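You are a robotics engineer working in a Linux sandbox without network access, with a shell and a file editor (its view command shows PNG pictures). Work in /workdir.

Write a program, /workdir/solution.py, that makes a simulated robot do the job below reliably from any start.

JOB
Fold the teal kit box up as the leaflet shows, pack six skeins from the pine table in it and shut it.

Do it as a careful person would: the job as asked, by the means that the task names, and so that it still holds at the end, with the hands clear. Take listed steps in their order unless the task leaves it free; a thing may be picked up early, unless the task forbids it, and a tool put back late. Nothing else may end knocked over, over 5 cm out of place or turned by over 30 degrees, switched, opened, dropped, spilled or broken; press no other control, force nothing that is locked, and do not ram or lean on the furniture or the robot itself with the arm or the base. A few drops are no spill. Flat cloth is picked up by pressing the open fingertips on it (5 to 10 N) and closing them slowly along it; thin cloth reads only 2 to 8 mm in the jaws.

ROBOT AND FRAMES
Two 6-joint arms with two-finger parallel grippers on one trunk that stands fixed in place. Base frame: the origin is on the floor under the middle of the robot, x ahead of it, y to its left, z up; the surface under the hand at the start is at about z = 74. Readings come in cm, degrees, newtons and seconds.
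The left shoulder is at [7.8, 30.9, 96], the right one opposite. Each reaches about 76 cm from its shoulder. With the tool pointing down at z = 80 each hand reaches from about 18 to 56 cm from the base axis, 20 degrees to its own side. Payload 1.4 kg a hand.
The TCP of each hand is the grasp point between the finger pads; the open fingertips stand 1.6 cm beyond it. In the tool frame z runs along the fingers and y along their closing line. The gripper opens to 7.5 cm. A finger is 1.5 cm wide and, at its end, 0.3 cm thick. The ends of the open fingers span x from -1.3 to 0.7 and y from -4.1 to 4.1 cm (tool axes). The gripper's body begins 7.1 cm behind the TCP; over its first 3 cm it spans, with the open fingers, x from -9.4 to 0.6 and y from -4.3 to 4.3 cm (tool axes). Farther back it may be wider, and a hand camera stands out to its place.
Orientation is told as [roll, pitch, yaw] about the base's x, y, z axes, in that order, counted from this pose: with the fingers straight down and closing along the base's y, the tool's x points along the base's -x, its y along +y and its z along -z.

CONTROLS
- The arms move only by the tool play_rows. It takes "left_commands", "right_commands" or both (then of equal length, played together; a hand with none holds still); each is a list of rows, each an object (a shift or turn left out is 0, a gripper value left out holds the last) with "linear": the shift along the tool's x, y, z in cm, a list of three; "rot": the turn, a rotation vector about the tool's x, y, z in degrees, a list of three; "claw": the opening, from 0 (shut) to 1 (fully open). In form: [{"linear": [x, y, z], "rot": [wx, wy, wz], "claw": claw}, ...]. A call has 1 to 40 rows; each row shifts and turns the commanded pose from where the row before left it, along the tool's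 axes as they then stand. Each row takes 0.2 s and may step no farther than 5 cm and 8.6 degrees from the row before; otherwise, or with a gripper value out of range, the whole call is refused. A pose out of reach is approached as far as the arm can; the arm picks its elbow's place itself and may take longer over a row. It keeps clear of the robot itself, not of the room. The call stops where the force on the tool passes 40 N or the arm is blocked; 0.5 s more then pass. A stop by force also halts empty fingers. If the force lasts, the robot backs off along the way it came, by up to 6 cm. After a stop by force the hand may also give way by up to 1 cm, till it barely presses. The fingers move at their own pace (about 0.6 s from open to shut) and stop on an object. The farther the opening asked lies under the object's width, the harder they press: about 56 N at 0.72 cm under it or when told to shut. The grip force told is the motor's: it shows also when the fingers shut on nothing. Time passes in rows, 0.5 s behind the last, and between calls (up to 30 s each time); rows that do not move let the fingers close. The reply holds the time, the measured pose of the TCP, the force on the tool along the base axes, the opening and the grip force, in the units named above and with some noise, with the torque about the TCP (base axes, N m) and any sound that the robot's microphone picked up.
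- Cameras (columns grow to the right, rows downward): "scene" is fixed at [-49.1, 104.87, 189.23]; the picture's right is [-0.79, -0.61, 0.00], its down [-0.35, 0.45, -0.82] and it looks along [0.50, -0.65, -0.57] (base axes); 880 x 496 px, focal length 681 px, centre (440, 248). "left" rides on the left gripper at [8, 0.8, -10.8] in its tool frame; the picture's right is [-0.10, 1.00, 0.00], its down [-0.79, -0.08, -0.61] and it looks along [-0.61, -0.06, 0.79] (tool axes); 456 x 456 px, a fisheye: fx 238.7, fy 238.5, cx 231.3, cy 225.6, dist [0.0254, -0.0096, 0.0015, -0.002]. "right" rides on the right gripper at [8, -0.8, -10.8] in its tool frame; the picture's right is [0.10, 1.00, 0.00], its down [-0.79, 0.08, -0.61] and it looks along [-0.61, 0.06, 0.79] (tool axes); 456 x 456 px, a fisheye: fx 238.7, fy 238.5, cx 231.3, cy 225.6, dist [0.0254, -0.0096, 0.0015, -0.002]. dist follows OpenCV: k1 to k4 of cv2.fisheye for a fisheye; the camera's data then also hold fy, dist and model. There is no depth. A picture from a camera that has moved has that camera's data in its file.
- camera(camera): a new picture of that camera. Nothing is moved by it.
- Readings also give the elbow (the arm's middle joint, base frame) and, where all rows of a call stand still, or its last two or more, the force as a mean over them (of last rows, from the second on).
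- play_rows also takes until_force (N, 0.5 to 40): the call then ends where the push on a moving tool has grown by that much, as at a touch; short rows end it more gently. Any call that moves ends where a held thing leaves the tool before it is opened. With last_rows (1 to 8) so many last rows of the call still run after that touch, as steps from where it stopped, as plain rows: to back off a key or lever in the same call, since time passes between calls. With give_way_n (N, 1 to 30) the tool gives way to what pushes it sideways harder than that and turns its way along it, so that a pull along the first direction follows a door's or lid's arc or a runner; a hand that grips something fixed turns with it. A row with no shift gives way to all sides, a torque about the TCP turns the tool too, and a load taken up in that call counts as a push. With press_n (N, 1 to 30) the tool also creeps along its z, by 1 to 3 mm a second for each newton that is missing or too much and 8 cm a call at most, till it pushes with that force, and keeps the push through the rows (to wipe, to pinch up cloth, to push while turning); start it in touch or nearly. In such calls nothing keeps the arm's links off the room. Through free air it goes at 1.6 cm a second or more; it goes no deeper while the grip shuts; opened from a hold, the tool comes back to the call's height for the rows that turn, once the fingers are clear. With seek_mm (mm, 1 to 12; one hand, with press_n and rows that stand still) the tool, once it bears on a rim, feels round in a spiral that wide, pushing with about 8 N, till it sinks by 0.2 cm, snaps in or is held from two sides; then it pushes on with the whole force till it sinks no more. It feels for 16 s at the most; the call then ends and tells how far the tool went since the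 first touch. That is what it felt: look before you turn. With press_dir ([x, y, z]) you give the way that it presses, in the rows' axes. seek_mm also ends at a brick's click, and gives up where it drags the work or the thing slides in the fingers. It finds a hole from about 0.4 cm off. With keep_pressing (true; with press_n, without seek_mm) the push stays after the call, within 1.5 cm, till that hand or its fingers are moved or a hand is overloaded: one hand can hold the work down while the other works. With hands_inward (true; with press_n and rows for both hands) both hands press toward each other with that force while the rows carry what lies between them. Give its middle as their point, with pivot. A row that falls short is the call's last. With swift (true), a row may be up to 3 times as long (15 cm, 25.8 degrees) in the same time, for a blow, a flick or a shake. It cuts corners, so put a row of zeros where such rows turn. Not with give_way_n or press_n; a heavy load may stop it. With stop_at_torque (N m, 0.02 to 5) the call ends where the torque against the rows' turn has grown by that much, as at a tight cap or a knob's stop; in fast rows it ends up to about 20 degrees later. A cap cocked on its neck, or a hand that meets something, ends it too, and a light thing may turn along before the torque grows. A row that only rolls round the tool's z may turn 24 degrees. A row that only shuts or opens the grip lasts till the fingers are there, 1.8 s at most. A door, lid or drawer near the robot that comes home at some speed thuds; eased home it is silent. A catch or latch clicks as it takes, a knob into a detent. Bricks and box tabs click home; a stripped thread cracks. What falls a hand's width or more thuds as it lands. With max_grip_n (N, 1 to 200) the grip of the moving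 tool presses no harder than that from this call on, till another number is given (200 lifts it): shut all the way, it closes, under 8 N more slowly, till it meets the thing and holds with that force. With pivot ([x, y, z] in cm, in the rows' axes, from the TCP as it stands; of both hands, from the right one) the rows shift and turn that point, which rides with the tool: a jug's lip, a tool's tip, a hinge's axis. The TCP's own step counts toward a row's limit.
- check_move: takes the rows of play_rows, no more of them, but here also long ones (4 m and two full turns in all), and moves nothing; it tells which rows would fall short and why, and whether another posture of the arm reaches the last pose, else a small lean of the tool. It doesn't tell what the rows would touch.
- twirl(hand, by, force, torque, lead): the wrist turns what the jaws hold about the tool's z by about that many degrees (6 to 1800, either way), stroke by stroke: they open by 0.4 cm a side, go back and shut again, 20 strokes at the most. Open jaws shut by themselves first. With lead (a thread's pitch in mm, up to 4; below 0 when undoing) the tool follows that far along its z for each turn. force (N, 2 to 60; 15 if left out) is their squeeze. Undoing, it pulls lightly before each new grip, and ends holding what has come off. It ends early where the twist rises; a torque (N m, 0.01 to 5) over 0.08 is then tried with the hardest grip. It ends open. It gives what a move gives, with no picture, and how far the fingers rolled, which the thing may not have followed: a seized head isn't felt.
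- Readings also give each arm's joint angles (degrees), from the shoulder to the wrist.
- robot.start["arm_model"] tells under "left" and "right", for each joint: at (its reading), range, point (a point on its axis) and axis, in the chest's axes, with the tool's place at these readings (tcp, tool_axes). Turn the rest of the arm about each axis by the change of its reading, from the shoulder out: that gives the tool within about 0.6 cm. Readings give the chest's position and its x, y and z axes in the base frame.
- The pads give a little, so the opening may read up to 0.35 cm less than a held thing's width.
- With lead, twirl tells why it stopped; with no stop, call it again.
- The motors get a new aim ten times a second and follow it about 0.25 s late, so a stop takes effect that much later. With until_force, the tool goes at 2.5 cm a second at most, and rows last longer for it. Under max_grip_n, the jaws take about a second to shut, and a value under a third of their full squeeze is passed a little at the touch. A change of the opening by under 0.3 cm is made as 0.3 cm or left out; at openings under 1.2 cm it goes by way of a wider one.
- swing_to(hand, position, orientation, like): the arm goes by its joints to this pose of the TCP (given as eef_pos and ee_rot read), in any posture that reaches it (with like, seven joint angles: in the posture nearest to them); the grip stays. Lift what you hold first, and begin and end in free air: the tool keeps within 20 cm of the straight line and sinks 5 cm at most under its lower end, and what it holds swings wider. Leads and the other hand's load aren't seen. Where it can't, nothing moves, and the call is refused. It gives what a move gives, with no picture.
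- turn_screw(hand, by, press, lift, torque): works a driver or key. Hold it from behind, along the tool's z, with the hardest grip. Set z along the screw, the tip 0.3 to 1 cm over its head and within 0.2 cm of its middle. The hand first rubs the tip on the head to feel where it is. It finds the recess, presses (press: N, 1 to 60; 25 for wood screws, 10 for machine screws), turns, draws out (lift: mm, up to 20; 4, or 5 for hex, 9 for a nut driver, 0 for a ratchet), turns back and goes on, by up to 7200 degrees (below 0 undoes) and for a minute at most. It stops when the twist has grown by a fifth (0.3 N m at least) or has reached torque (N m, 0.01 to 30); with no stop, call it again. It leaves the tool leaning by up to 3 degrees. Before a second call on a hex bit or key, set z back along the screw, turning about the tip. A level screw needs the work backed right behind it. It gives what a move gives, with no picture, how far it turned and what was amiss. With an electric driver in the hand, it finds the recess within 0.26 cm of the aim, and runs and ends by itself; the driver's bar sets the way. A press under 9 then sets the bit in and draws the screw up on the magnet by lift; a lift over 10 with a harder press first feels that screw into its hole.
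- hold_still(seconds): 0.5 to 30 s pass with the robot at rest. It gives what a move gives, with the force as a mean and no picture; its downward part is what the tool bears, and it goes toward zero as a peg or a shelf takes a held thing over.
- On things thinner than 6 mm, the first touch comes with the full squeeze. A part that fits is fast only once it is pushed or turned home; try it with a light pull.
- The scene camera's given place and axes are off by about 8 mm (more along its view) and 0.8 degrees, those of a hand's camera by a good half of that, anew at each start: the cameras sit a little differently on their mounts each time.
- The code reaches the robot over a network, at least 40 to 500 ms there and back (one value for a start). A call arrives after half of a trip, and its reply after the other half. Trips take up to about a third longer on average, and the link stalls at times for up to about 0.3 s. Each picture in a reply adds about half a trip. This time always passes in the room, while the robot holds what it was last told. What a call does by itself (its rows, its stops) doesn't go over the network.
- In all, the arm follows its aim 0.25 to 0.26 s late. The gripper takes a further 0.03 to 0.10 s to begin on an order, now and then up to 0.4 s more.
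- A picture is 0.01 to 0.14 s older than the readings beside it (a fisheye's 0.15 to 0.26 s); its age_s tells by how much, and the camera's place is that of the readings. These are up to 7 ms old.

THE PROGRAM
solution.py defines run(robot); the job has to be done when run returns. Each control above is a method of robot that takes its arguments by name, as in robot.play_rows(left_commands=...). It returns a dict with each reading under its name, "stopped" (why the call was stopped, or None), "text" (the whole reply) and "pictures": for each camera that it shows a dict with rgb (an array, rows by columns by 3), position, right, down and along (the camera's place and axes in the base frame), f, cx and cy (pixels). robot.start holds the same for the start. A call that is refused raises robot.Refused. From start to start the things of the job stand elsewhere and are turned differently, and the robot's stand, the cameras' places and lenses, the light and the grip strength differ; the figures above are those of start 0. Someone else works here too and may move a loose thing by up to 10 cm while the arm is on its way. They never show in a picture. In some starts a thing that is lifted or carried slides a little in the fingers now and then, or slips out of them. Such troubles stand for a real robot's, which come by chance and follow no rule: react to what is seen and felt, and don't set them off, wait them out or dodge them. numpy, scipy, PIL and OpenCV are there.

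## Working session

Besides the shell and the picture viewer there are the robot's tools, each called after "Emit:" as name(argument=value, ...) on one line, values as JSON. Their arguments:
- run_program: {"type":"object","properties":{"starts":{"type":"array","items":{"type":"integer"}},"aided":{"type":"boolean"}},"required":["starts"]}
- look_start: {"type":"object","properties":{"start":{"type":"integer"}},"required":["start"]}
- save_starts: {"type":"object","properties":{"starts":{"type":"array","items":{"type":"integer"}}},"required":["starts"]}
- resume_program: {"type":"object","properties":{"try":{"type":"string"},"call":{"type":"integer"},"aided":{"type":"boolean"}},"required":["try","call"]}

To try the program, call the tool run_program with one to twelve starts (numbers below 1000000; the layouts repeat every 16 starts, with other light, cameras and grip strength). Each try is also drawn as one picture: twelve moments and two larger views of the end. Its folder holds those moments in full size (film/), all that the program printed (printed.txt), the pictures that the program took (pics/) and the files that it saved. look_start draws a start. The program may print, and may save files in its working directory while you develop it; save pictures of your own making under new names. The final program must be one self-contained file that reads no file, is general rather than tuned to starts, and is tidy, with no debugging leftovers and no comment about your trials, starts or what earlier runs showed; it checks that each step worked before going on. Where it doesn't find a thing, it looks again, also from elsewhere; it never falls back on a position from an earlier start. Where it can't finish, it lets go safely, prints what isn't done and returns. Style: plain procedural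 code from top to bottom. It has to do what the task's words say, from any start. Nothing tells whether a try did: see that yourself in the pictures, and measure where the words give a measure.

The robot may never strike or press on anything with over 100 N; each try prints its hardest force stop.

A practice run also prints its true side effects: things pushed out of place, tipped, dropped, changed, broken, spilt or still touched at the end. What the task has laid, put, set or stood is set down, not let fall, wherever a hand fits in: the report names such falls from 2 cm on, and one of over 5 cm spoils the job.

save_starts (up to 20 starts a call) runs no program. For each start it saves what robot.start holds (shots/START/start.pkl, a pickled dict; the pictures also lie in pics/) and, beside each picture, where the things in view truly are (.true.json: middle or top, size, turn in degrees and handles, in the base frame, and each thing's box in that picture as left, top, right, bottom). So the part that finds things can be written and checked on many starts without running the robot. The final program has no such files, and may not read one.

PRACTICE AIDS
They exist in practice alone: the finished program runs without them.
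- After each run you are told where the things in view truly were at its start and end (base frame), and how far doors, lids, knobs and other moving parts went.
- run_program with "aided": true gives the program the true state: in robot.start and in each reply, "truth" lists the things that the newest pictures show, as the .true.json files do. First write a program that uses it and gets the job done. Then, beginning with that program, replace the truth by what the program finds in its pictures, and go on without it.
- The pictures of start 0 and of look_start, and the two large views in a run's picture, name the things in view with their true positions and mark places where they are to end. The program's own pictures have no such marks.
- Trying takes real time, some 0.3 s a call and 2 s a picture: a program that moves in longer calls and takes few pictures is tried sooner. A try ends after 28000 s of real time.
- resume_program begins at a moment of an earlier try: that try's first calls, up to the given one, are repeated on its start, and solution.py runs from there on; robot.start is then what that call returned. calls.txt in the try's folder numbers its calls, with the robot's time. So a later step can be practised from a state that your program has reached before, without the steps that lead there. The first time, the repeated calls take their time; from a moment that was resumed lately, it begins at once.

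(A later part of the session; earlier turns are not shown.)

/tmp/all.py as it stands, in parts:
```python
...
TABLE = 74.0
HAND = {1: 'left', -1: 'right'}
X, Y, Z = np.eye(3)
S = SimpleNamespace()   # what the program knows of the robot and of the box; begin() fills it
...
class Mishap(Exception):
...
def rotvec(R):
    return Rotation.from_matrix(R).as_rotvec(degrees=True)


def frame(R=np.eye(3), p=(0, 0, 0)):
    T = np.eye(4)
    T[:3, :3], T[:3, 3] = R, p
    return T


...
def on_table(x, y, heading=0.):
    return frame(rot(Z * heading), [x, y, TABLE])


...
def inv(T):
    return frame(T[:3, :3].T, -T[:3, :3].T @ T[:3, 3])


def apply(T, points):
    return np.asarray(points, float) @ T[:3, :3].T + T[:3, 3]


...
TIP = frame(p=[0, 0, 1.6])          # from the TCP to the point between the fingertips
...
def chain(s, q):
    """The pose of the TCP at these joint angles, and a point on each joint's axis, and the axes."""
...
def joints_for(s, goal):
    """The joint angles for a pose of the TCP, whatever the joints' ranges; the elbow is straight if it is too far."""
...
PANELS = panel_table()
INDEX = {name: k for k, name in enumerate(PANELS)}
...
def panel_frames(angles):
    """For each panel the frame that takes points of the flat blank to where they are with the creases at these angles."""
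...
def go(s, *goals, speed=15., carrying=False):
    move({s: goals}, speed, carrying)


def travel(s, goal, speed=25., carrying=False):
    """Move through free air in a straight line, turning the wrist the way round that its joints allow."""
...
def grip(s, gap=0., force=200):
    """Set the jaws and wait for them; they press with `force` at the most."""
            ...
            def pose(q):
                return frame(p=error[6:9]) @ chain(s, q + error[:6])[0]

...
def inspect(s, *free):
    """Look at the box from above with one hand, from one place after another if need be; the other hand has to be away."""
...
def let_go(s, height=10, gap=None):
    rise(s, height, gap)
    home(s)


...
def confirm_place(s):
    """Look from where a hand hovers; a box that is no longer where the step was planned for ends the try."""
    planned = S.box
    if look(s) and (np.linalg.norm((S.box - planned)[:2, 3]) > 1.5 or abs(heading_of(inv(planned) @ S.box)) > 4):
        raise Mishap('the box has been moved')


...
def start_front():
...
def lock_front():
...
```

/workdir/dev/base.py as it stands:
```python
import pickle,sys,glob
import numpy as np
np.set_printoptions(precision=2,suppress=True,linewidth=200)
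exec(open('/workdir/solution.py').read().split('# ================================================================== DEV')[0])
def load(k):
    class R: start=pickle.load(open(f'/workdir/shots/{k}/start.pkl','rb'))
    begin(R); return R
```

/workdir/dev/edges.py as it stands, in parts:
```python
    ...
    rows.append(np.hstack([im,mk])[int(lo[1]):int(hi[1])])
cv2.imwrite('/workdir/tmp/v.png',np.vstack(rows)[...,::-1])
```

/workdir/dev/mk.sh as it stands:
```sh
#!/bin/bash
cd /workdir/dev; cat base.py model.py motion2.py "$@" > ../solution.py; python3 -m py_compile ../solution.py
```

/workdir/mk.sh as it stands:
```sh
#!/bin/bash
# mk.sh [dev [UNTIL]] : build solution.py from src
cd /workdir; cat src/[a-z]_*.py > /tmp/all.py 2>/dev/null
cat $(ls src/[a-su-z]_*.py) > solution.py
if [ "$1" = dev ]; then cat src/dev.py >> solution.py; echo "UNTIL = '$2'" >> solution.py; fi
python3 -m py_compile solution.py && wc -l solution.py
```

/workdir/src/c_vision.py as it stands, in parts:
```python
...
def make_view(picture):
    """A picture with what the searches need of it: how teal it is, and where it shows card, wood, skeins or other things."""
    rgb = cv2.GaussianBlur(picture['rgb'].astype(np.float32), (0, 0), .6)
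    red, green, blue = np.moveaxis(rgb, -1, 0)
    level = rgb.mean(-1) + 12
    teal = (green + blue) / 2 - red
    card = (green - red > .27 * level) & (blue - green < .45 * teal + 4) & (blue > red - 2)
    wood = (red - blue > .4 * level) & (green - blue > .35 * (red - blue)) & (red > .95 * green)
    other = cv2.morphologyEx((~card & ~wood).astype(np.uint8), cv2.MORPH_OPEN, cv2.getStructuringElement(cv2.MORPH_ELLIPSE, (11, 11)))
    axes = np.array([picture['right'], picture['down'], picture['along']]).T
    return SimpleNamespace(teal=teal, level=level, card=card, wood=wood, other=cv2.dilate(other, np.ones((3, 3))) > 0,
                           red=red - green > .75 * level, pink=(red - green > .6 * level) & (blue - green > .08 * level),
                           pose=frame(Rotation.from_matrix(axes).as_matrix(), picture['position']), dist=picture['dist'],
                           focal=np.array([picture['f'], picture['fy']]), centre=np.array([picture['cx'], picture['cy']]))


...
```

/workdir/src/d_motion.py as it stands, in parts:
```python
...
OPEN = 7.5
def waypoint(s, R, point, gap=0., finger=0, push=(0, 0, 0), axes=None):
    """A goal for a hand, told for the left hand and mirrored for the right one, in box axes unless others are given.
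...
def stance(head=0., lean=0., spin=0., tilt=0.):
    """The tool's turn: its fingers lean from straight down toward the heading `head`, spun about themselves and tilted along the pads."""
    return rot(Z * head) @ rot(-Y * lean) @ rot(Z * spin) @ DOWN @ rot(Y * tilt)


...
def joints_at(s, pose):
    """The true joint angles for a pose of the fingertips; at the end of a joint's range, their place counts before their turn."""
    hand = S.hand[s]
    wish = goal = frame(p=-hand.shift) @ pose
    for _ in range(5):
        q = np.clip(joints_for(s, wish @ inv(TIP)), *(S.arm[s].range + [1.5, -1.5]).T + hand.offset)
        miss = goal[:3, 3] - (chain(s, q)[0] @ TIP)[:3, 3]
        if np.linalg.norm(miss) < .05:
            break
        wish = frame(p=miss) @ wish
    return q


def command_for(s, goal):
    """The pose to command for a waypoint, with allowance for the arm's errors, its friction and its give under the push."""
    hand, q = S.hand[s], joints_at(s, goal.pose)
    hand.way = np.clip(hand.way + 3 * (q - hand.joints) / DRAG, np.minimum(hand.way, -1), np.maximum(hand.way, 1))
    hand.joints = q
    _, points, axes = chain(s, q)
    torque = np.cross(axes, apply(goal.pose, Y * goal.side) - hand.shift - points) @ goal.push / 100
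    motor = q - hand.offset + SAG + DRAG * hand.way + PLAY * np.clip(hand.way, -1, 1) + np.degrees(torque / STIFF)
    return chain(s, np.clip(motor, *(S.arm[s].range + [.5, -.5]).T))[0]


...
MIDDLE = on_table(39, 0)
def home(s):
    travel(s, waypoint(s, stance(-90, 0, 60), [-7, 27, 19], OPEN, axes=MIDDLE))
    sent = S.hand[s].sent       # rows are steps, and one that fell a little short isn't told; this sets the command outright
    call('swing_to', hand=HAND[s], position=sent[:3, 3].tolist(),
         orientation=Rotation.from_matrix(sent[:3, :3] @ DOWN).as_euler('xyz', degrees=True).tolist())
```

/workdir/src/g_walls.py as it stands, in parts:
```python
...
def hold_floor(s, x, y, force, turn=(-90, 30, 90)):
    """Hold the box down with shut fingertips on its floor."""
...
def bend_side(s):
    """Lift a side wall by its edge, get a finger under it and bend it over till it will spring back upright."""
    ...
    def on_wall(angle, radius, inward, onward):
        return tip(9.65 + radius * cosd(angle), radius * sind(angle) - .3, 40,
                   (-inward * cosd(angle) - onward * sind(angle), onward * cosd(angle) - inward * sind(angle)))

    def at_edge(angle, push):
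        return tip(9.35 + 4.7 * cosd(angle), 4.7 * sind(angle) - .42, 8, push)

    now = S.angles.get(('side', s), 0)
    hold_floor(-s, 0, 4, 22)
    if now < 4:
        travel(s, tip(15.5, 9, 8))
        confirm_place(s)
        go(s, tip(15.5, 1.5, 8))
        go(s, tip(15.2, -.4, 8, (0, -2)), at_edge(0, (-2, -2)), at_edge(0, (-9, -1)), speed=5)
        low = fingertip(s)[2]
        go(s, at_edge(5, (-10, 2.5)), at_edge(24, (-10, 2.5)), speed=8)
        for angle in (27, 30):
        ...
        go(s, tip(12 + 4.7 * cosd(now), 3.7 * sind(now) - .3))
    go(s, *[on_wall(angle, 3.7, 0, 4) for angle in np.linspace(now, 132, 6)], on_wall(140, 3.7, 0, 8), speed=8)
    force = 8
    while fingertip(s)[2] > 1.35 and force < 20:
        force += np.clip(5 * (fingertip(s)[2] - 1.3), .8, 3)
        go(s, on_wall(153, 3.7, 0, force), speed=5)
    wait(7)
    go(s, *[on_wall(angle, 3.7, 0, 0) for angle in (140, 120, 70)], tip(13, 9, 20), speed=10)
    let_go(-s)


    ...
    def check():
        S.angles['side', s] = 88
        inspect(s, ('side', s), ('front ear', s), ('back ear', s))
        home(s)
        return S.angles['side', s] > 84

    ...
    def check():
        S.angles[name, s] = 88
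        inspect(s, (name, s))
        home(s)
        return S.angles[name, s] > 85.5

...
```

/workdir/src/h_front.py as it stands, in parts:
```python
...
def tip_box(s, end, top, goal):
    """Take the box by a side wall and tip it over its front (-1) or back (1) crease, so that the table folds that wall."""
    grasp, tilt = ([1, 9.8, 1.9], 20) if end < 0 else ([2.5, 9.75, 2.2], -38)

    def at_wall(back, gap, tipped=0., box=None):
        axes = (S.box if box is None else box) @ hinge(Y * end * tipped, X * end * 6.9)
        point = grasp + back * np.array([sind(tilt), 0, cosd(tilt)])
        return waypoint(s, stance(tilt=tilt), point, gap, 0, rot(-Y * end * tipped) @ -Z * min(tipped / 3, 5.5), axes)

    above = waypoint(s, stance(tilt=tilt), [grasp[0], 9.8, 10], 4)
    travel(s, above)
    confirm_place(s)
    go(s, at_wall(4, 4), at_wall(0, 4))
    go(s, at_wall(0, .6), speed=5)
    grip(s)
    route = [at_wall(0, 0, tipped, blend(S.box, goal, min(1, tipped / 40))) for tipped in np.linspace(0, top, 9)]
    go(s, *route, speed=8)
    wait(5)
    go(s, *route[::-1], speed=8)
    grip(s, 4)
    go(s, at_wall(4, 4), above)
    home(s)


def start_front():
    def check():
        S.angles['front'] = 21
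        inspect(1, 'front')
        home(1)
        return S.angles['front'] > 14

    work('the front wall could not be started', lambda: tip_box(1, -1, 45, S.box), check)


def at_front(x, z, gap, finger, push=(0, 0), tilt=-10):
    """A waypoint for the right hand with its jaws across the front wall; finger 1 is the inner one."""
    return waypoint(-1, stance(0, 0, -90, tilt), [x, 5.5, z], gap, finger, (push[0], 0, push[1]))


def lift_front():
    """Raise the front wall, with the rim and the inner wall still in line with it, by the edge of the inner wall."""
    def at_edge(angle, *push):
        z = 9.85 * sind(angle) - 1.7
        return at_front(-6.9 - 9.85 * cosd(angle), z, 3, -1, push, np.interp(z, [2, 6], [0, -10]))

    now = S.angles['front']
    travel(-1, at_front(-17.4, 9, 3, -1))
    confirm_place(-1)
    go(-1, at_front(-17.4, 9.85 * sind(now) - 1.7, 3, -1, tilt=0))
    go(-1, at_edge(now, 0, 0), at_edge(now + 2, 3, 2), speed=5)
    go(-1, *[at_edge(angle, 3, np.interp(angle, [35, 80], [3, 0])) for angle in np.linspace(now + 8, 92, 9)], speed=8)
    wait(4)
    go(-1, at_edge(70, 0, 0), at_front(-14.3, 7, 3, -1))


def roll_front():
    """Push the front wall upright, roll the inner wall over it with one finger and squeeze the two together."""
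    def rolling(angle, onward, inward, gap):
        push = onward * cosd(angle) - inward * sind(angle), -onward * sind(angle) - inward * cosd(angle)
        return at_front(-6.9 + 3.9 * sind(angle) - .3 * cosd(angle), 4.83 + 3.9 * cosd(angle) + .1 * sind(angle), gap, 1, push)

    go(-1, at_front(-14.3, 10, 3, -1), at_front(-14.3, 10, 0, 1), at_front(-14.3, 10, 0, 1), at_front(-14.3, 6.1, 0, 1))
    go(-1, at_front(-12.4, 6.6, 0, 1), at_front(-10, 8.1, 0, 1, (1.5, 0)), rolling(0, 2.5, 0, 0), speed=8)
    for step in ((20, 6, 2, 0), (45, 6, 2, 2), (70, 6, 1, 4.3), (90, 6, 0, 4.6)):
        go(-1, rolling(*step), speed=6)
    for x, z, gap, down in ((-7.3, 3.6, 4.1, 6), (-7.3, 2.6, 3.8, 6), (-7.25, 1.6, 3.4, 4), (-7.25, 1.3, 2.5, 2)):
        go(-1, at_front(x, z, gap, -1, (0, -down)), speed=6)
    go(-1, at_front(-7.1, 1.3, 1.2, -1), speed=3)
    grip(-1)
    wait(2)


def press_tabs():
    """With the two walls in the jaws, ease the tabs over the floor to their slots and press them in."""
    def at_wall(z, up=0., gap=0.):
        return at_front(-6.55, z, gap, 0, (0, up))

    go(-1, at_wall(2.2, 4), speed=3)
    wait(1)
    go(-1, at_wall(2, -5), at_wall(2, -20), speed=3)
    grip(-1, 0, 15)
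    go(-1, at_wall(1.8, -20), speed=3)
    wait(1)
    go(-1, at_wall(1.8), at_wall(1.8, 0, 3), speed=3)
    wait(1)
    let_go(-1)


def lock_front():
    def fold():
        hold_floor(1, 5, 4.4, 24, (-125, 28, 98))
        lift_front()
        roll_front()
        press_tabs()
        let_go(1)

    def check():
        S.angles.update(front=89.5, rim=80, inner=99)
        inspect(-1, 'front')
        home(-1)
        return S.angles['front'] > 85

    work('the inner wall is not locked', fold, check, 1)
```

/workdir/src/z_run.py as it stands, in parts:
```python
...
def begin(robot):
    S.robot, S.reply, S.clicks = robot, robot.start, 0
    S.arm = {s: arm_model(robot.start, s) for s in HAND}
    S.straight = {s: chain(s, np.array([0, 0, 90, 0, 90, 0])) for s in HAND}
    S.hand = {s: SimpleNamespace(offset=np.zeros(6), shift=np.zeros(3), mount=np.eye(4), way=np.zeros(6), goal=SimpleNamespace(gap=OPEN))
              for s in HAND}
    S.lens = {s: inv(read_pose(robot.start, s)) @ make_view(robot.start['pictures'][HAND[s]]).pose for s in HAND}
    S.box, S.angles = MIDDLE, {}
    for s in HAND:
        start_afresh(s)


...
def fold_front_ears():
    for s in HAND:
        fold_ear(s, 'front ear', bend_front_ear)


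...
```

```bash
cd /workdir; python3 - <<'EOF'
p='src/d_motion.py'; t=open(p).read()
a=t.index("    hand = S.hand[s]\n    wish = goal"); b=t.index("def command_for")
t=t[:a]+'''    def miss(q):
        D = inv(goal) @ chain(s, q)[0] @ TIP
        return np.r_[D[:3, 3], rotvec(D[:3, :3]) / 50]

    goal = frame(p=-S.hand[s].shift) @ pose
    low, high = (S.arm[s].range + [1.5, -1.5]).T + S.hand[s].offset
    free = joints_for(s, goal @ inv(TIP))
    within = np.clip(free, low + .01, high - .01)
    return free if np.all(free == within) else least_squares(miss, within, bounds=(low, high), xtol=1e-4, max_nfev=12).x


'''+t[b:]
open(p,'w').write(t)
EOF
cat > dev/dry2.py <<'EOF'
# exec after base.py : dry run of steps with limits and clearances
from scipy.spatial import cKDTree
import traceback
def hand_spheres(gap):
    out = []
    for d in (0.15, 1, 2, 3, 4, 5.2, 6.5, 7.5):
        t = np.interp(d, [0, 2, 4, 5.5, 8], [.3, .7, 1.4, 2.6, 2.7]); w = np.interp(d, [0, 2, 4, 6, 7, 8], [1.4, 3, 5, 8.5, 10, 10])
        for x in np.linspace(.7 - t / 2, .7 - w + t / 2, 5):
            out += [(x, s * (gap / 2 + t / 2), 1.6 - d, t / 2, 0) for s in (1, -1)]
    out += [(x, y, -8.4, 1.3, 1) for x in np.linspace(-8.1, -.7, 5) for y in (-3, -1, 1, 3)]
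    out += [(-4.4, 0, z, 3., 1) for z in (-11, -13, -15, -17, -19)]
    out += [(x, 0, -11.5, 1.2, 2) for x in (0, 2, 4, 6)] + [(9, 0, -12.2, 2.9, 2)]
    return np.array(out)
def spheres(s, q, gap):
    T, p, a = chain(s, q); T = frame(p=S.hand[s].shift) @ T; p = p + S.hand[s].shift
    H = hand_spheres(gap); H[:, :3] = apply(T, H[:, :3])
    w = apply(T, [-4.4, 0, 0]); w = w + T[:3, 2] * ((p[4] - w) @ T[:3, 2])
    c = lambda i: p[i] + a[i] * ((w - p[i]) @ a[i])
    out5 = a[4] * np.sign(a[4] @ (p[4] - w))
    more = [np.r_[w + out5 * d, 3.3, 3] for d in (0, 4, 6.5)] + [np.r_[c(3) + (c(2) - c(3)) * k, 3.8, 4] for k in np.linspace(0, 1, 8)]
    return np.r_[H, more]
PART = ['finger', 'body', 'cam', 'j5', 'fore']
def panel_points(angles, skip=('floor',)):
    F = panel_frames(angles); out = []
    for n, (par, _, _, poly) in PANELS.items():
        if n in skip: continue
        poly = np.array(poly, np.float32); lo, hi = poly.min(0), poly.max(0)
        g = np.array([(x, y) for x in np.linspace(lo[0], hi[0], int((hi[0] - lo[0]) / .7) + 2) for y in np.linspace(lo[1], hi[1], int((hi[1] - lo[1]) / .7) + 2)
                      if cv2.pointPolygonTest(poly, (float(x), float(y)), True) > -.05])
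        p = apply(F[INDEX[n]], np.c_[g, np.full(len(g), .125)])
        out.append(p[p[:, 2] > .6])
    return np.concatenate(out)
DRY = SimpleNamespace(rows=[], all=False, track={1: [], -1: []})
def play(paths, carrying=False):
    at = [f for f in traceback.extract_stack()[:-1] if f.name not in ('move', 'go', 'play', 'travel', 'rise', 'let_go', 'grip')][-1]
    m = dict(lim=(99,), hands=(99,), plat=(99,), tab=(99,), miss=(0,), ymax=(0,))
    for goals in zip(*paths.values()):
        for s, g in zip(paths, goals):
            h = S.hand[s]; h.goal = g; h.joints = joints_at(s, g.pose); h.X = spheres(s, h.joints, g.gap); DRY.track[s].append(h.X)
            D = inv(frame(p=h.shift) @ chain(s, h.joints)[0] @ TIP) @ g.pose
            m['miss'] = max(m['miss'], (np.linalg.norm(rotvec(D[:3, :3])) + 10 * np.linalg.norm(D[:3, 3]),))
            q = h.joints - h.offset; lim = np.minimum(q - S.arm[s].range[:, 0], S.arm[s].range[:, 1] - q)
            m['lim'] = min(m['lim'], (lim.min(), f'j{lim.argmin() + 1}'))
            Y_ = h.X[h.X[:, 4] > 0]; z = Y_[:, 2] - Y_[:, 3] - TABLE; m['tab'] = min(m['tab'], (z.min(), PART[int(Y_[z.argmin(), 4])]))
            d = np.linalg.norm(np.maximum(np.abs(h.X[:, :3] - [0, 0, 87.5]) - [15, 38, 2.5], 0), axis=1) - h.X[:, 3]; m['plat'] = min(m['plat'], (d.min(), PART[int(h.X[d.argmin(), 4])]))
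            low = h.X[h.X[:, 2] - h.X[:, 3] < 85]
            if s > 0 and len(low): m['ymax'] = max(m['ymax'], ((low[:, 1] + low[:, 3]).max(),))
        A, B = S.hand[1].X, S.hand[-1].X
        D = np.linalg.norm(A[:, None, :3] - B[None, :, :3], axis=2) - A[:, None, 3] - B[None, :, 3]; i, j = np.unravel_index(D.argmin(), D.shape)
        m['hands'] = min(m['hands'], (D.min(), PART[int(A[i, 4])] + '/' + PART[int(B[j, 4])]))
    bad = [k for k, lo in (('lim', 3), ('hands', 4), ('plat', 5), ('tab', 3.2)) if m[k][0] < lo] + ['miss'] * int(m['miss'][0] > 1) + ['ymax'] * int(m['ymax'][0] > 28)
    if bad or DRY.all: print('  ', ''.join('RL'[s > 0] for s in paths), f'{at.name}:{at.lineno}', *[f'{k}={m[k][0]:.1f}{m[k][1] if len(m[k]) > 1 else ""}' for k in (m if DRY.all else bad)])
def call(control, **a): return dict(stopped=None)
def fingertip(s): return apply(inv(S.box) @ S.hand[s].goal.pose, Y * S.hand[s].goal.side) * [1, s, 1]
def opening(s): return S.hand[s].goal.gap
def settle(*a): pass
def look(*a): return True
def work(what, action, check, tries=3): action(); check()
def dry(x=40, y=0, **angles):
    load(0); S.box = S.place = on_table(x, y); S.angles = dict(angles); DRY.track = {1: [], -1: []}
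    for s in HAND:
        h = S.hand[s]; h.offset = np.array([0, .7, -.7, -3.3, 0, 0]); h.shift = np.array([-1.5, 0, 0]); h.sent = np.eye(4)
        h.goal = waypoint(s, stance(-90, 0, 60), [-7, 27, 19], OPEN, axes=MIDDLE); h.joints = joints_at(s, h.goal.pose); h.X = spheres(s, h.joints, OPEN)
EOF
./mk.sh dev; cat > tmp/d1.py <<'EOF'
exec(open('/workdir/dev/base.py').read()); exec(open('/workdir/dev/dry2.py').read())
for y in (-5,0,7):
    print('y',y); dry(40,y)
    for s in HAND: bend_side(s); home(s)
    S.angles.update({('front ear',s):-43 for s in HAND})
    fold_front_ears(); start_front(); lock_front()
EOF
time python3 tmp/d1.py
```

```text
1319 solution.py
y -5
   R bend_front_ear:1033 hands=3.7j5/cam
   L tip_box:1060 lim=1.5j4 miss=11.4
   L tip_box:1062 lim=1.5j4 miss=10.7
   L tip_box:1063 lim=1.5j4 miss=6.1
   L tip_box:1066 lim=1.5j4 miss=6.1
   L tip_box:1068 lim=1.5j4 miss=6.1
   L tip_box:1070 lim=1.5j4 miss=11.4
   L home:610 lim=1.5j4 miss=4.8
   L hold_floor:938 lim=1.5j3 miss=10.1
   L hold_floor:940 lim=1.5j3 miss=8.9
   L hold_floor:941 lim=1.5j3 miss=7.0
   R lift_front:1096 plat=4.9finger
   R lift_front:1098 plat=4.8body
   L fold:1144 lim=1.5j3 miss=9.5
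   L home:610 lim=1.5j3 miss=1.4
y 0
   L tip_box:1060 lim=1.5j4 miss=8.4
   L tip_box:1062 lim=1.5j4 miss=7.6
   L tip_box:1063 lim=1.5j4 miss=2.5
   L tip_box:1066 lim=1.5j4 miss=2.5
   L tip_box:1068 lim=1.5j4 miss=2.5
   L tip_box:1070 lim=1.5j4 miss=8.4
   L home:610 lim=1.5j4 miss=3.1
   L hold_floor:938 lim=1.5j3 miss=6.2
   L hold_floor:940 lim=1.5j3 miss=5.0
   L hold_floor:941 lim=1.5j3 miss=3.0
   R lift_front:1096 plat=4.9finger
   R lift_front:1098 plat=4.8body
   L fold:1144 lim=1.5j3 miss=5.7
y 7
   L bend_side:972 ymax=32.0
   L bend_side:973 ymax=31.7
   L bend_side:974 ymax=30.0
   L bend_front_ear:1033 hands=3.6cam/j5
   L home:610 hands=3.5finger/j5
   R inspect:728 lim=1.5j4
   L tip_box:1060 lim=1.5j4 miss=5.4
   L tip_box:1062 lim=1.5j4 miss=4.3
   L tip_box:1070 lim=1.5j4 miss=5.4
   L home:610 lim=2.5j4
   L hold_floor:938 lim=1.5j4 miss=3.9
   L hold_floor:940 lim=1.5j4 miss=2.1
   R lift_front:1096 plat=4.9finger
   R lift_front:1098 plat=4.8body
   L fold:1144 lim=1.5j4 miss=3.1
   R inspect:728 lim=1.5j4
real	0m5.655s
user	0m5.608s
sys	0m0.101s
```

```bash
cd /workdir; python3 - <<'EOF'
p='src/h_front.py'; t=open(p).read()
t=t.replace("([1, 9.8, 1.9], 20)","([1, 9.8, 1.9], 10)")
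t=t.replace('''def start_front():
    def check():
        S.angles['front'] = 21
        inspect(1, 'front')
        home(1)
        return S.angles['front'] > 14

    work('the front wall could not be started', lambda: tip_box(1, -1, 45, S.box), check)
''','''def near_hand():
    return 1 if S.place[1, 3] > 0 else -1


def start_front():
    def check():
        S.angles['front'] = 21
        inspect(s, 'front')
        home(s)
        return S.angles['front'] > 14

    s = near_hand()
    work('the front wall could not be started', lambda: tip_box(s, -1, 45, S.box), check)
''')
t=t.replace("def at_front(x,","def at_front(s, x,").replace("A waypoint for the right hand with its jaws","A waypoint with the jaws").replace("waypoint(-1, stance(0, 0, -90, tilt)","waypoint(s, stance(0, 0, -90, tilt)")
import re
a=t.index("def lift_front"); head,tail=t[:a],t[a:]
tail=tail.replace("at_front(","at_front(s, ").replace("go(-1,","go(s,").replace("travel(-1,","travel(s,").replace("confirm_place(-1)","confirm_place(s)").replace("grip(-1","grip(s").replace("let_go(-1)","let_go(s)")
tail=tail.replace("def lift_front()","def lift_front(s)").replace("def roll_front()","def roll_front(s)").replace("def press_tabs()","def press_tabs(s)")
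tail=tail.replace("hold_floor(1,","hold_floor(-s,").replace("  lift_front()","  lift_front(s)").replace("  roll_front()","  roll_front(s)").replace("  press_tabs()","  press_tabs(s)").replace("let_go(1)","let_go(-s)").replace("inspect(-1,","inspect(-s,").replace("home(-1)","home(-s)")
tail=tail.replace("    work('the inner wall is not locked'","    s = -near_hand()\n    work('the inner wall is not locked'")
open(p,'w').write(head+tail)
EOF
./mk.sh dev; cat > tmp/d1.py <<'EOF'
exec(open('/workdir/dev/base.py').read()); exec(open('/workdir/dev/dry2.py').read())
for y in (-5,0,7):
    print('y',y); dry(40,y)
    start_front(); lock_front()
EOF
time python3 tmp/d1.py
```

```text
1325 solution.py
y -5
   R tip_box:1066 plat=4.2cam
   R tip_box:1068 plat=4.2cam
   R hold_floor:938 lim=1.5j4 miss=4.3
   R hold_floor:940 lim=1.5j3 miss=2.6
   R hold_floor:941 lim=2.0j3
   L lift_front:1101 plat=4.9finger
   L lift_front:1103 plat=4.8body
   R fold:1149 lim=1.5j4 miss=3.5
y 0
   R tip_box:1060 lim=2.6j4
   R tip_box:1066 plat=4.2cam
   R tip_box:1068 plat=4.2cam
   R tip_box:1070 lim=2.6j4
   R hold_floor:938 lim=1.5j3 miss=6.3
   R hold_floor:940 lim=1.5j3 miss=5.0
   R hold_floor:941 lim=1.5j3 miss=3.1
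   L lift_front:1101 plat=4.9finger
   L lift_front:1103 plat=4.8body
   R fold:1149 lim=1.5j3 miss=5.7
y 7
   L tip_box:1066 plat=4.1cam
   L tip_box:1068 plat=4.1cam
   L hold_floor:938 lim=1.5j4 miss=3.9
   L hold_floor:940 lim=1.5j4 miss=2.1
   R lift_front:1101 plat=4.9finger
   R lift_front:1103 plat=4.8body
   L fold:1149 lim=1.5j4 miss=3.1
real	0m2.222s
user	0m2.334s
sys	0m0.080s
```

```bash
cd /workdir; sed -i 's/(\[1, 9.8, 1.9\], 10)/([1.5, 9.8, 1.9], 12)/; s/tip_box(s, -1, 45, S.box)/tip_box(s, -1, 45, frame(p=1.5 * X) @ S.box)/' src/h_front.py; ./mk.sh dev; cat > tmp/d2.py <<'EOF'
exec(open('/workdir/dev/base.py').read()); exec(open('/workdir/dev/dry2.py').read())
cases=[]
for y in (0,7):
    dry(40,y,front=21); start_front(); DRY.track={1:[],-1:[]}
    lift_front(-1); roll_front(-1); press_tabs(-1)
    T=[X_ for X_ in DRY.track[-1] if X_[0,1]>y-12]
    ang={**{('side',s):90 for s in HAND},**{('front ear',s):88 for s in HAND},**{('back ear',s):-43 for s in HAND},'front':90}
    cases.append((S.box,np.concatenate(T[::max(1,len(T)//25)]),cKDTree(apply(S.box,panel_points(ang)))))
cases=[(b,[(cKDTree(O[np.isclose(O[:,3],r)][:,:3]),r) for r in np.unique(O[:,3].round(6))],t) for b,O,t in cases]
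def score(v):
    out=[]
    for box,O,tree in cases:
        w=waypoint(1,stance(*v[2:5]),[v[0],v[1],0],axes=box); h=S.hand[1]
        q=joints_for(1,frame(p=-h.shift)@w.pose@inv(TIP)); Xs=spheres(1,q,0); q=q-h.offset
        hands=min((t.query(Xs[:,:3])[0]-Xs[:,3]-r).min() for t,r in O)
        bx=(tree.query(Xs[:,:3])[0]-Xs[:,3]).min(); Y_=Xs[Xs[:,4]>0]; tab=(Y_[:,2]-Y_[:,3]-TABLE).min()
        lim=np.minimum(q-S.arm[1].range[:,0],S.arm[1].range[:,1]-q).min()
        out.append((hands,bx,tab,lim))
    hands,bx,tab,lim=np.min(out,0)
    return min(hands-3.5,(bx-.5)*2,tab-3,(lim-2)/3)-v[3]*.005,(hands,bx,tab,lim)
print(score(np.array([5,4.4,-125,28,98.])))
for seed in range(3):
    rng=np.random.default_rng(seed); lo=np.array([-2,-4,-180,0,-180]); hi=np.array([6,8,180,38,180]); best=(-99,np.array([5,4.4,-125,28,98.]),None)
    for i in range(1500):
        v=rng.uniform(lo,hi) if i<400 and seed else np.clip(best[1]+rng.normal(size=5)*[1,1,15,4,15]*rng.choice([.2,1]),lo,hi)
        sc,info=score(v)
        if sc>best[0]: best=(sc,v,info)
    print(best[1].round(1),np.round(best[2],1))
EOF
time python3 tmp/d2.py
```

```text
1325 solution.py
   R tip_box:1060 lim=1.5j4 miss=2.0
   R tip_box:1062 lim=1.5j4
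   R tip_box:1070 lim=1.5j4 miss=2.0
   R lift_front:1101 plat=4.9finger
   R lift_front:1103 plat=4.8body
   R lift_front:1101 plat=4.9finger
   R lift_front:1103 plat=4.8body
(np.float64(-5.9843012357635486), (np.float64(5.516304402823768), np.float64(0.5635320707318083), np.float64(5.590204566707669), np.float64(-15.532903707290647)))
[   6.     2.4 -109.1   33.    84.1] [5.9 1.7 5.5 9.2]
[   6.     3.3 -110.1   35.4   63.7] [ 6.   1.8  5.5 13.8]
[   6.     4.2 -114.6   34.9   56.3] [6.  1.7 5.6 9.3]
real	0m17.919s
user	0m18.034s
sys	0m0.054s
```

```bash
cd /workdir; sed -i 's/hold_floor(-s, 5, 4.4, 24, (-125, 28, 98))/hold_floor(-s, 5.5, 3, 24, (-110, 32, 75))/; s/(\[1.5, 9.8, 1.9\], 12)/([1.5, 9.8, 1.9], 11)/' src/h_front.py; ./mk.sh dev; python3 tmp/d1.py
```

```text
1325 solution.py
y -5
   L lift_front:1101 plat=4.9finger
   L lift_front:1103 plat=4.8body
y 0
   R tip_box:1060 lim=1.5j4 miss=1.1
   R tip_box:1062 lim=1.9j4
   R tip_box:1070 lim=1.5j4 miss=1.1
   R hold_floor:938 lim=1.5j3
   L lift_front:1101 plat=4.9finger
   L lift_front:1103 plat=4.8body
   R fold:1149 lim=1.5j3
y 7
   R lift_front:1101 plat=4.9finger
   R lift_front:1103 plat=4.8body
```

Emit:
resume_program(try="062_start0", call=211, aided=true)

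```text
start 0: the program ran to its end; ended at 522 s after 59 calls; force stops 0; side effects: none; picture: runs/064_start0/film.png
truly, at the start (base frame, cm): teal kit box middle [45.6, -8.0, 74.1], turned -67.0 degrees; skein middle [35.0, -28.5, 75.3], turned -88.0 degrees; teal kit box inside top [45.8, -8.0, 74.3], turned -67.0 degrees; skein middle [45.0, 17.9, 75.3], turned 171.0 degrees; skein middle [42.3, -30.1, 75.3], turned -27.0 degrees; skein middle [53.2, 16.0, 75.3], turned -110.0 degrees; skein middle [52.6, -27.5, 75.3], turned 31.0 degrees; skein middle [67.1, 16.0, 75.3], turned -102.0 degrees; leaf pair middle [37.5, 42.2, 79.5], turned 0.0 degrees; leaf pair middle [37.5, 47.4, 79.5], turned 0.0 degrees; leaf pair middle [37.5, 37.0, 79.5], turned 0.0 degrees; leaf pair middle [37.5, 52.6, 79.5], turned 0.0 degrees; leaf stand middle [37.5, 42.2, 75.5], turned -90.0 degrees; leaf pair middle [37.5, 31.8, 79.5], turned 0.0 degrees; white planter middle [49.5, 54.5, 76.7], turned -90.0 degrees; long flipper middle [34.2, -68.0, 74.9], turned -94.0 degrees
truly, at the end (base frame, cm): teal kit box middle [40.7, -3.6, 74.2], turned -91.0 degrees; skein middle [29.7, 20.1, 75.3], turned 171.0 degrees; teal kit box inside top [40.8, -3.6, 74.3], turned -91.0 degrees; skein middle [36.8, 19.9, 75.3], turned -109.0 degrees; skein middle [43.2, 19.9, 75.3], turned -89.0 degrees; skein middle [35.0, -28.5, 75.3], turned -88.0 degrees; skein middle [52.6, -27.5, 75.3], turned 31.0 degrees; skein middle [42.3, -30.1, 75.3], turned -27.0 degrees; leaf pair middle [37.5, 31.8, 79.5], turned 0.0 degrees; leaf pair middle [37.5, 37.0, 79.5], turned 0.0 degrees; leaf pair middle [37.5, 42.2, 79.5], turned 0.0 degrees; teal kit box right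 side middle [40.5, -13.2, 76.5], turned to 90.2 degrees (shut 90.0, open 0.0); teal kit box right front ear middle [34.0, -10.2, 76.5], turned to 89.6 degrees (shut 90.0, open 0.0); leaf stand middle [37.5, 42.2, 75.5], turned -90.0 degrees; leaf pair middle [37.5, 47.4, 79.5], turned 0.0 degrees; teal kit box right back ear middle [49.0, -15.2, 76.5], turned to -42.8 degrees (shut 90.0, open 0.0)
truly, parts that move: teal kit box right side turns from 90 (shut) to 0 (open) degrees: 89.6 at the start, 86.9 to 90.2 on the way, 90.2 at the end; teal kit box right front ear turns from 90 (shut) to 0 (open) degrees: 89 at the start, 88.1 to 89.6 on the way, 89.6 at the end; teal kit box right back ear turns from 90 (shut) to 0 (open) degrees: -42.9 at the start, -42.9 to -42.8 on the way, -42.8 at the end; teal kit box left side turns from 90 (shut) to 0 (open) degrees: 89.8 at the start, 89.8 to 90.1 on the way, 90.1 at the end; teal kit box back wall turns from 90 (shut) to 0 (open) degrees: 0 at the start, -1 to 2.9 on the way, 0 at the end; teal kit box front wall turns from 90 (shut) to 0 (open) degrees: 0.1 at the start, 0 to 90.6 on the way, 89.5 at the end; teal kit box right lid wing turns from 90 (shut) to 0 (open) degrees: 0.1 at the start, 0.1 to 0.1 on the way, 0.1 at the end; teal kit box wall top turns from 90 (shut) to 0 (open) degrees: 0.1 at the start, -0.3 to 98.4 on the way, 80.1 at the end
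```

```bash
cd /workdir; cat runs/064_start0/log.txt | cut -c1-200
```

```text
resumed /workdir/runs/062_start0/state_fold_front_ears.pkl
212 travel:568<tip_box:1060 R 1.82,9.74,10.18 e0.3,-0.1,0.2 F-1,-0,-4 o4.0 | 
   LOOK#0 R confirm_place:900<tip_box True 39.6,-3.6,-0.2 true 40.1,-4.0,74.2,1.0,0.0 fit 88/0.51/0.00/0.12
214 tip_box:1062<work R 1.55,9.74,1.77 e0.1,-0.1,-0.1 F-0,-0,-0 o4.0 | 
215 tip_box:1063<work R 1.32,9.81,1.54 e-0.2,0.0,-0.4 F0,-0,1 o0.6 | box 40.1,-3.6,74.2,0.0,0.0 
216 grip:587<tip_box:1064 R 1.33,9.76,1.53 e-0.2,-0.0,-0.4 F0,0,1 o0.2 | box 40.3,-3.5,74.1,0.0,0.0 
217 tip_box:1066<work R -1.62,9.96,6.39 e-1.2,-0.3,-0.9 F-0,2,-0 o0.2 | box 38.5,-3.6,78.8,-1.0,42.0 sR=87 feR=88 back=-1 front=42 rim=1
218 wait:595<tip_box:1067 R -1.65,9.98,6.39 e-1.2,-0.3,-0.9 F-0,2,-0 o0.2 | 
219 tip_box:1068<work R 1.55,9.87,1.96 e0.0,0.1,0.1 F-0,-0,-1 o0.2 | box 40.6,-3.6,74.4,-1.0,1.0 sR=88 front=21
220 grip:587<tip_box:1069 R 1.61,9.87,1.95 e0.1,0.1,0.1 F-0,-0,-1 o4.0 | box 40.6,-3.6,74.2,-1.0,0.0 back=-0
221 tip_box:1070<work R 2.06,10.21,9.86 e0.2,-0.0,-0.1 F-0,0,1 o4.0 | 
222 travel:568<home:610 R -7.59,23.33,19.13 e-0.1,-0.1,0.1 F-0,0,-0 o7.5 | 
224 travel:568<inspect:728 R 0.10,7.95,17.88 e0.1,-0.1,-0.1 F-0,-0,-0 o7.5 | 
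   LOOK#1 R inspect:729<check True 40.4,-3.8,-0.9 true 40.6,-3.6,74.2,-1.0,0.0 front=21.5(20.9) fit 153/0.73/0.00/0.14
226 travel:568<home:610 R -8.22,23.40,19.13 e-0.2,0.0,0.1 F0,-0,0 o7.5 | 
MARK start_front call 227 time 441.9 | sL=90 feL=89 beL=-43 sR=88 beR=-43 feR=88 front=21 rim=1
228 travel:568<hold_floor:938 R 5.67,3.05,10.95 e0.2,0.0,-0.1 F0,-1,-1 o0.0 | 
   LOOK#2 R confirm_place:900<hold_floor True 40.3,-3.8,-1.0 true 40.6,-3.6,74.2,-1.0,0.0 fit 135/0.71/0.00/0.12
230 hold_floor:940<fold R 5.66,2.94,4.07 e0.2,-0.1,0.1 F-0,-0,-0 o0.0 | 
231 hold_floor:941<fold R 5.47,3.35,-0.40 e-0.0,0.3,-0.3 F-0,-1,-23 o0.0 | box 40.6,-3.6,74.1,-1.0,0.0 
232 travel:568<lift_front:1101 L -17.58,5.56,9.09 e-0.2,0.1,0.1 F0,-0,1 o3.0 | feL=88
   LOOK#3 L confirm_place:900<lift_front True 40.1,-3.6,-0.7 true 40.6,-3.6,74.1,-1.0,0.0 fit 74/0.56/0.00/0.12
234 lift_front:1103<fold L -17.38,5.52,2.07 e0.0,0.0,0.2 F0,-0,0 o3.0 | rim=-0 front=14
235 lift_front:1104<fold L -16.19,5.58,2.44 e-0.3,0.1,0.2 F3,-0,1 o3.0 | front=18
236 lift_front:1105<fold L -5.65,5.18,8.43 e0.9,-0.3,0.3 F2,0,0 o3.0 | inner=6 rim=7 feL=90 front=90
237 wait:595<lift_front:1106 L -5.63,5.19,8.45 e0.9,-0.3,0.4 F2,0,-0 o3.0 R 5.63,3.54,-0.40 e-0.0,0.3,-0.3 F-0,-1,-23 o0.0 | 
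238 lift_front:1107<fold L -14.40,5.55,7.13 e-0.1,0.0,0.1 F0,-0,-0 o3.0 | inner=1 rim=1 feL=89 front=50 feR=89
239 roll_front:1116<fold L -14.36,5.60,6.01 e-0.1,0.1,-0.1 F-0,-0,-0 o0.0 | 
240 roll_front:1117<fold L -6.52,5.33,8.91 e0.7,-0.2,0.2 F2,-0,-1 o0.0 | inner=3 rim=4 front=89
241 roll_front:1119<fold L -4.88,5.32,8.59 e1.0,-0.2,0.1 F4,-0,-5 o0.0 | inner=11 rim=14 feL=90 front=91
242 roll_front:1119<fold L -4.06,5.38,8.05 e0.3,-0.1,0.4 F3,0,-8 o2.0 | inner=14 rim=27
243 roll_front:1119<fold L -2.91,5.37,6.00 e0.4,-0.1,-0.3 F-0,0,-5 o4.3 | feL=91 rim=62
244 roll_front:1119<fold L -2.76,5.38,4.62 e0.2,-0.1,-0.3 F-1,0,-4 o4.7 | feL=90 rim=84 inner=12
245 roll_front:1121<fold L -6.95,5.39,3.57 e0.3,-0.1,0.0 F-1,0,-6 o4.0 | rim=98 inner=14 sR=90
246 roll_front:1121<fold L -6.84,5.37,3.00 e0.5,-0.1,0.4 F-1,-0,-8 o3.8 | rim=98 inner=23
247 roll_front:1121<fold L -6.57,5.24,2.28 e0.7,-0.3,0.7 F-1,-0,-7 o3.5 | inner=35
248 roll_front:1121<fold L -6.67,5.19,2.06 e0.6,-0.3,0.8 F-0,-0,-6 o2.3 | box 40.6,-3.6,74.2,-1.0,0.0 rim=98 inner=54
   TEXT ['stopped in row 1 (left hand): the held thing left the tool; the commanded pose is now the measured one']
249 roll_front:1121<fold L -6.75,5.13,1.77 e0.5,-0.4,0.5 F-1,0,-4 o2.3 R 5.58,3.76,-0.53 e-0.1,0.6,-0.4 F-0,-1,-22 o0.0 | box 40.6,-3.6,74.1,-1.0,0.0 inner=57
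250 roll_front:1122<fold L -6.40,5.16,1.60 e0.7,-0.3,0.3 F-1,-0,-1 o1.8 | box 40.6,-3.6,74.2,-1.0,0.0 inner=76 front=89 rim=87
251 grip:587<roll_front:1123 L -6.41,5.17,1.60 e0.7,-0.3,0.3 F-1,-0,-1 o1.7 | inner=78 rim=86
252 wait:595<roll_front:1124 L -6.42,5.18,1.61 e0.7,-0.3,0.3 F-1,-0,-1 o1.6 R 5.61,3.76,-0.52 e-0.1,0.6,-0.4 F-0,-1,-22 o0.0 | box 40.7,-3.6,74.2,-1.0,0.0 inner=83 rim=83
253 press_tabs:1132<fold L -5.88,5.21,2.30 e0.7,-0.3,0.1 F-1,-0,5 o1.1 | box 40.7,-3.6,74.5,-1.0,3.0 inner=103 front=89 rim=71 back=3
254 wait:595<press_tabs:1133 L -5.90,5.21,2.30 e0.7,-0.3,0.1 F-1,-0,5 o1.1 R 5.64,3.77,-0.43 e-0.0,0.6,-0.3 F-0,-1,-23 o0.0 | inner=104
255 press_tabs:1134<fold L -6.19,5.38,1.57 e0.4,-0.1,-0.4 F-2,1,-17 o0.9 | box 40.7,-3.6,74.1,-1.0,0.0 inner=110 rim=70 back=0
256 grip:587<press_tabs:1135 L -6.19,5.40,1.52 e0.4,-0.1,-0.5 F-2,1,-17 o0.9 | inner=107 rim=73
257 press_tabs:1136<fold L -6.18,5.35,1.54 e0.4,-0.2,-0.3 F-2,1,-18 o0.9 | inner=102 rim=79
258 wait:595<press_tabs:1137 L -6.18,5.35,1.52 e0.4,-0.2,-0.3 F-2,1,-18 o0.9 R 5.63,3.76,-0.53 e-0.0,0.6,-0.4 F-0,-1,-22 o0.0 | inner=100 rim=80
   TEXT ['heard: click, click']
259 press_tabs:1138<fold L -6.34,5.38,1.64 e0.2,-0.1,-0.2 F-1,0,1 o3.0 | inner=99
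260 wait:595<press_tabs:1139 L -6.36,5.38,1.63 e0.2,-0.1,-0.2 F-1,0,1 o3.0 R 5.61,3.77,-0.53 e-0.0,0.6,-0.4 F-0,-1,-22 o0.0 | 
261 rise:602<let_go:768 L -6.67,5.59,10.23 e-0.1,0.1,0.2 F0,-0,0 o3.0 | 
262 travel:568<home:610 L -8.42,30.67,18.88 e0.1,0.2,-0.1 F0,-0,3 o7.5 | 
264 rise:602<let_go:768 R 5.59,3.13,9.05 e-0.1,-0.1,-1.0 F-1,3,8 o0.0 | box 40.7,-3.6,74.2,-1.0,0.0 
265 travel:568<home:610 R -7.62,23.58,18.47 e0.2,0.1,-0.5 F-1,-1,8 o7.5 | 
267 travel:568<inspect:728 R 0.10,7.79,18.08 e-0.0,-0.2,0.1 F0,0,-2 o7.5 | 
   LOOK#4 R inspect:729<check True 40.4,-3.7,-1.2 true 40.7,-3.6,74.2,-1.0,0.0 front=89.2(89.5) fit 195/0.79/0.00/0.14
269 travel:568<home:610 R -8.07,23.39,19.00 e-0.1,-0.1,-0.0 F-0,0,1 o7.5 | 
MARK lock_front call 270 time 521.6 | sL=90 feL=90 beL=-43 sR=90 beR=-43 feR=89 front=89 rim=80 inner=99
FINISHED
```

```bash
cd /workdir; python3 - <<'EOF'
import json,glob
for k in range(16):
    things={}
    for f in glob.glob(f'shots/{k}/pics/*.true.json'):
        d=json.load(open(f)); d=d['things'] if isinstance(d,dict) else d
        for t in d:
            c=t.get('centre') or t.get('top')
            if 'kit box' in t['name'] or t['name']=='skein' or not c: continue
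            things[(t['name'],tuple(c))]=t
    if k==0: print(list(things.values())[0])
    print(k,[(n[:12],[round(v) for v in c],[round(v) for v in t.get('size',[])],round(t.get('yaw',0))) for (n,c),t in things.items() if abs(c[1])<50 and c[0]<85 and n!='leaf pair'])
EOF
```

```text
{'name': 'leaf pair', 'centre': [37.5, 42.2, 79.5], 'size': [7.2, 2.3, 8.3], 'yaw': 0.0, 'tilt': 0, 'foot_top_z': [75.4, 83.7], 'box': [208, 184, 230, 246]}
0 [('leaf stand', [38, 42, 76], [26, 5, 3], -90)]
1 [('leaf stand', [32, 47, 76], [26, 5, 3], -90)]
2 []
3 [('leaf stand', [32, 47, 76], [26, 5, 3], -90)]
4 []
5 [('leaf stand', [32, 42, 76], [26, 5, 3], -90)]
6 []
7 []
8 [('leaf stand', [28, 42, 76], [26, 5, 3], -90)]
9 [('leaf stand', [38, 47, 76], [26, 5, 3], -90)]
10 []
11 []
12 [('leaf stand', [32, 42, 76], [26, 5, 3], -90)]
13 []
14 []
15 []
```

View /workdir/runs/064_start0/film.png

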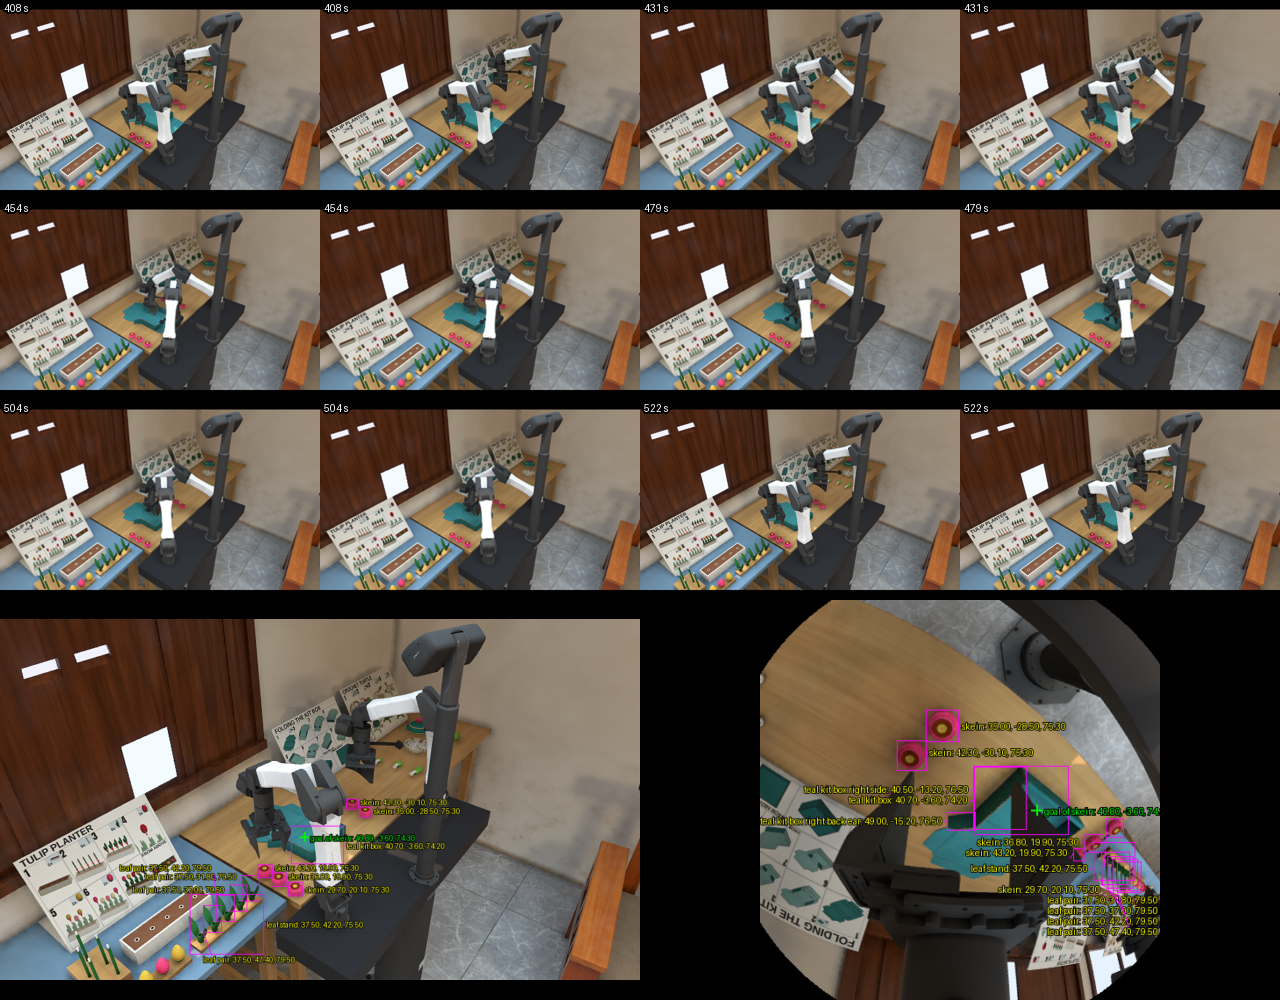

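```bash
cd /workdir; cat > tmp/m.py <<'EOF'
exec(open('/workdir/dev/base.py').read())
ims=[]
for k in (2,6,10,11):
    load(k); st=S.robot.start; p=st['pictures']['scene']
    g=np.moveaxis(np.mgrid[15:85:.2,-50:50:.2,74:75],0,-1)[:,:,0]
    R=np.array([p['right'],p['down'],p['along']]); c=(g-p['position'])@R.T; uv=c[...,:2]/c[...,2:]*p['f']+[p['cx'],p['cy']]
    im=cv2.remap(p['rgb'],uv[...,0].astype(np.float32),uv[...,1].astype(np.float32),cv2.INTER_CUBIC)[::-1,::-1].copy()
    for x in range(20,85,10): r=int((85-x)/.2); cv2.line(im,(0,r),(500,r),(255,255,255),1); cv2.putText(im,str(x),(0,r-2),0,.4,(255,255,0))
    for y in range(-40,50,10): r=int((50-y)/.2); cv2.line(im,(r,0),(r,350),(255,255,255),1); cv2.putText(im,str(y),(r,10),0,.4,(255,255,0))
    ims.append(im)
cv2.imwrite('tmp/v.png',np.vstack([np.hstack(ims[:2]),np.hstack(ims[2:])])[...,::-1])
EOF
python3 tmp/m.py
```

```text
(no output)
```

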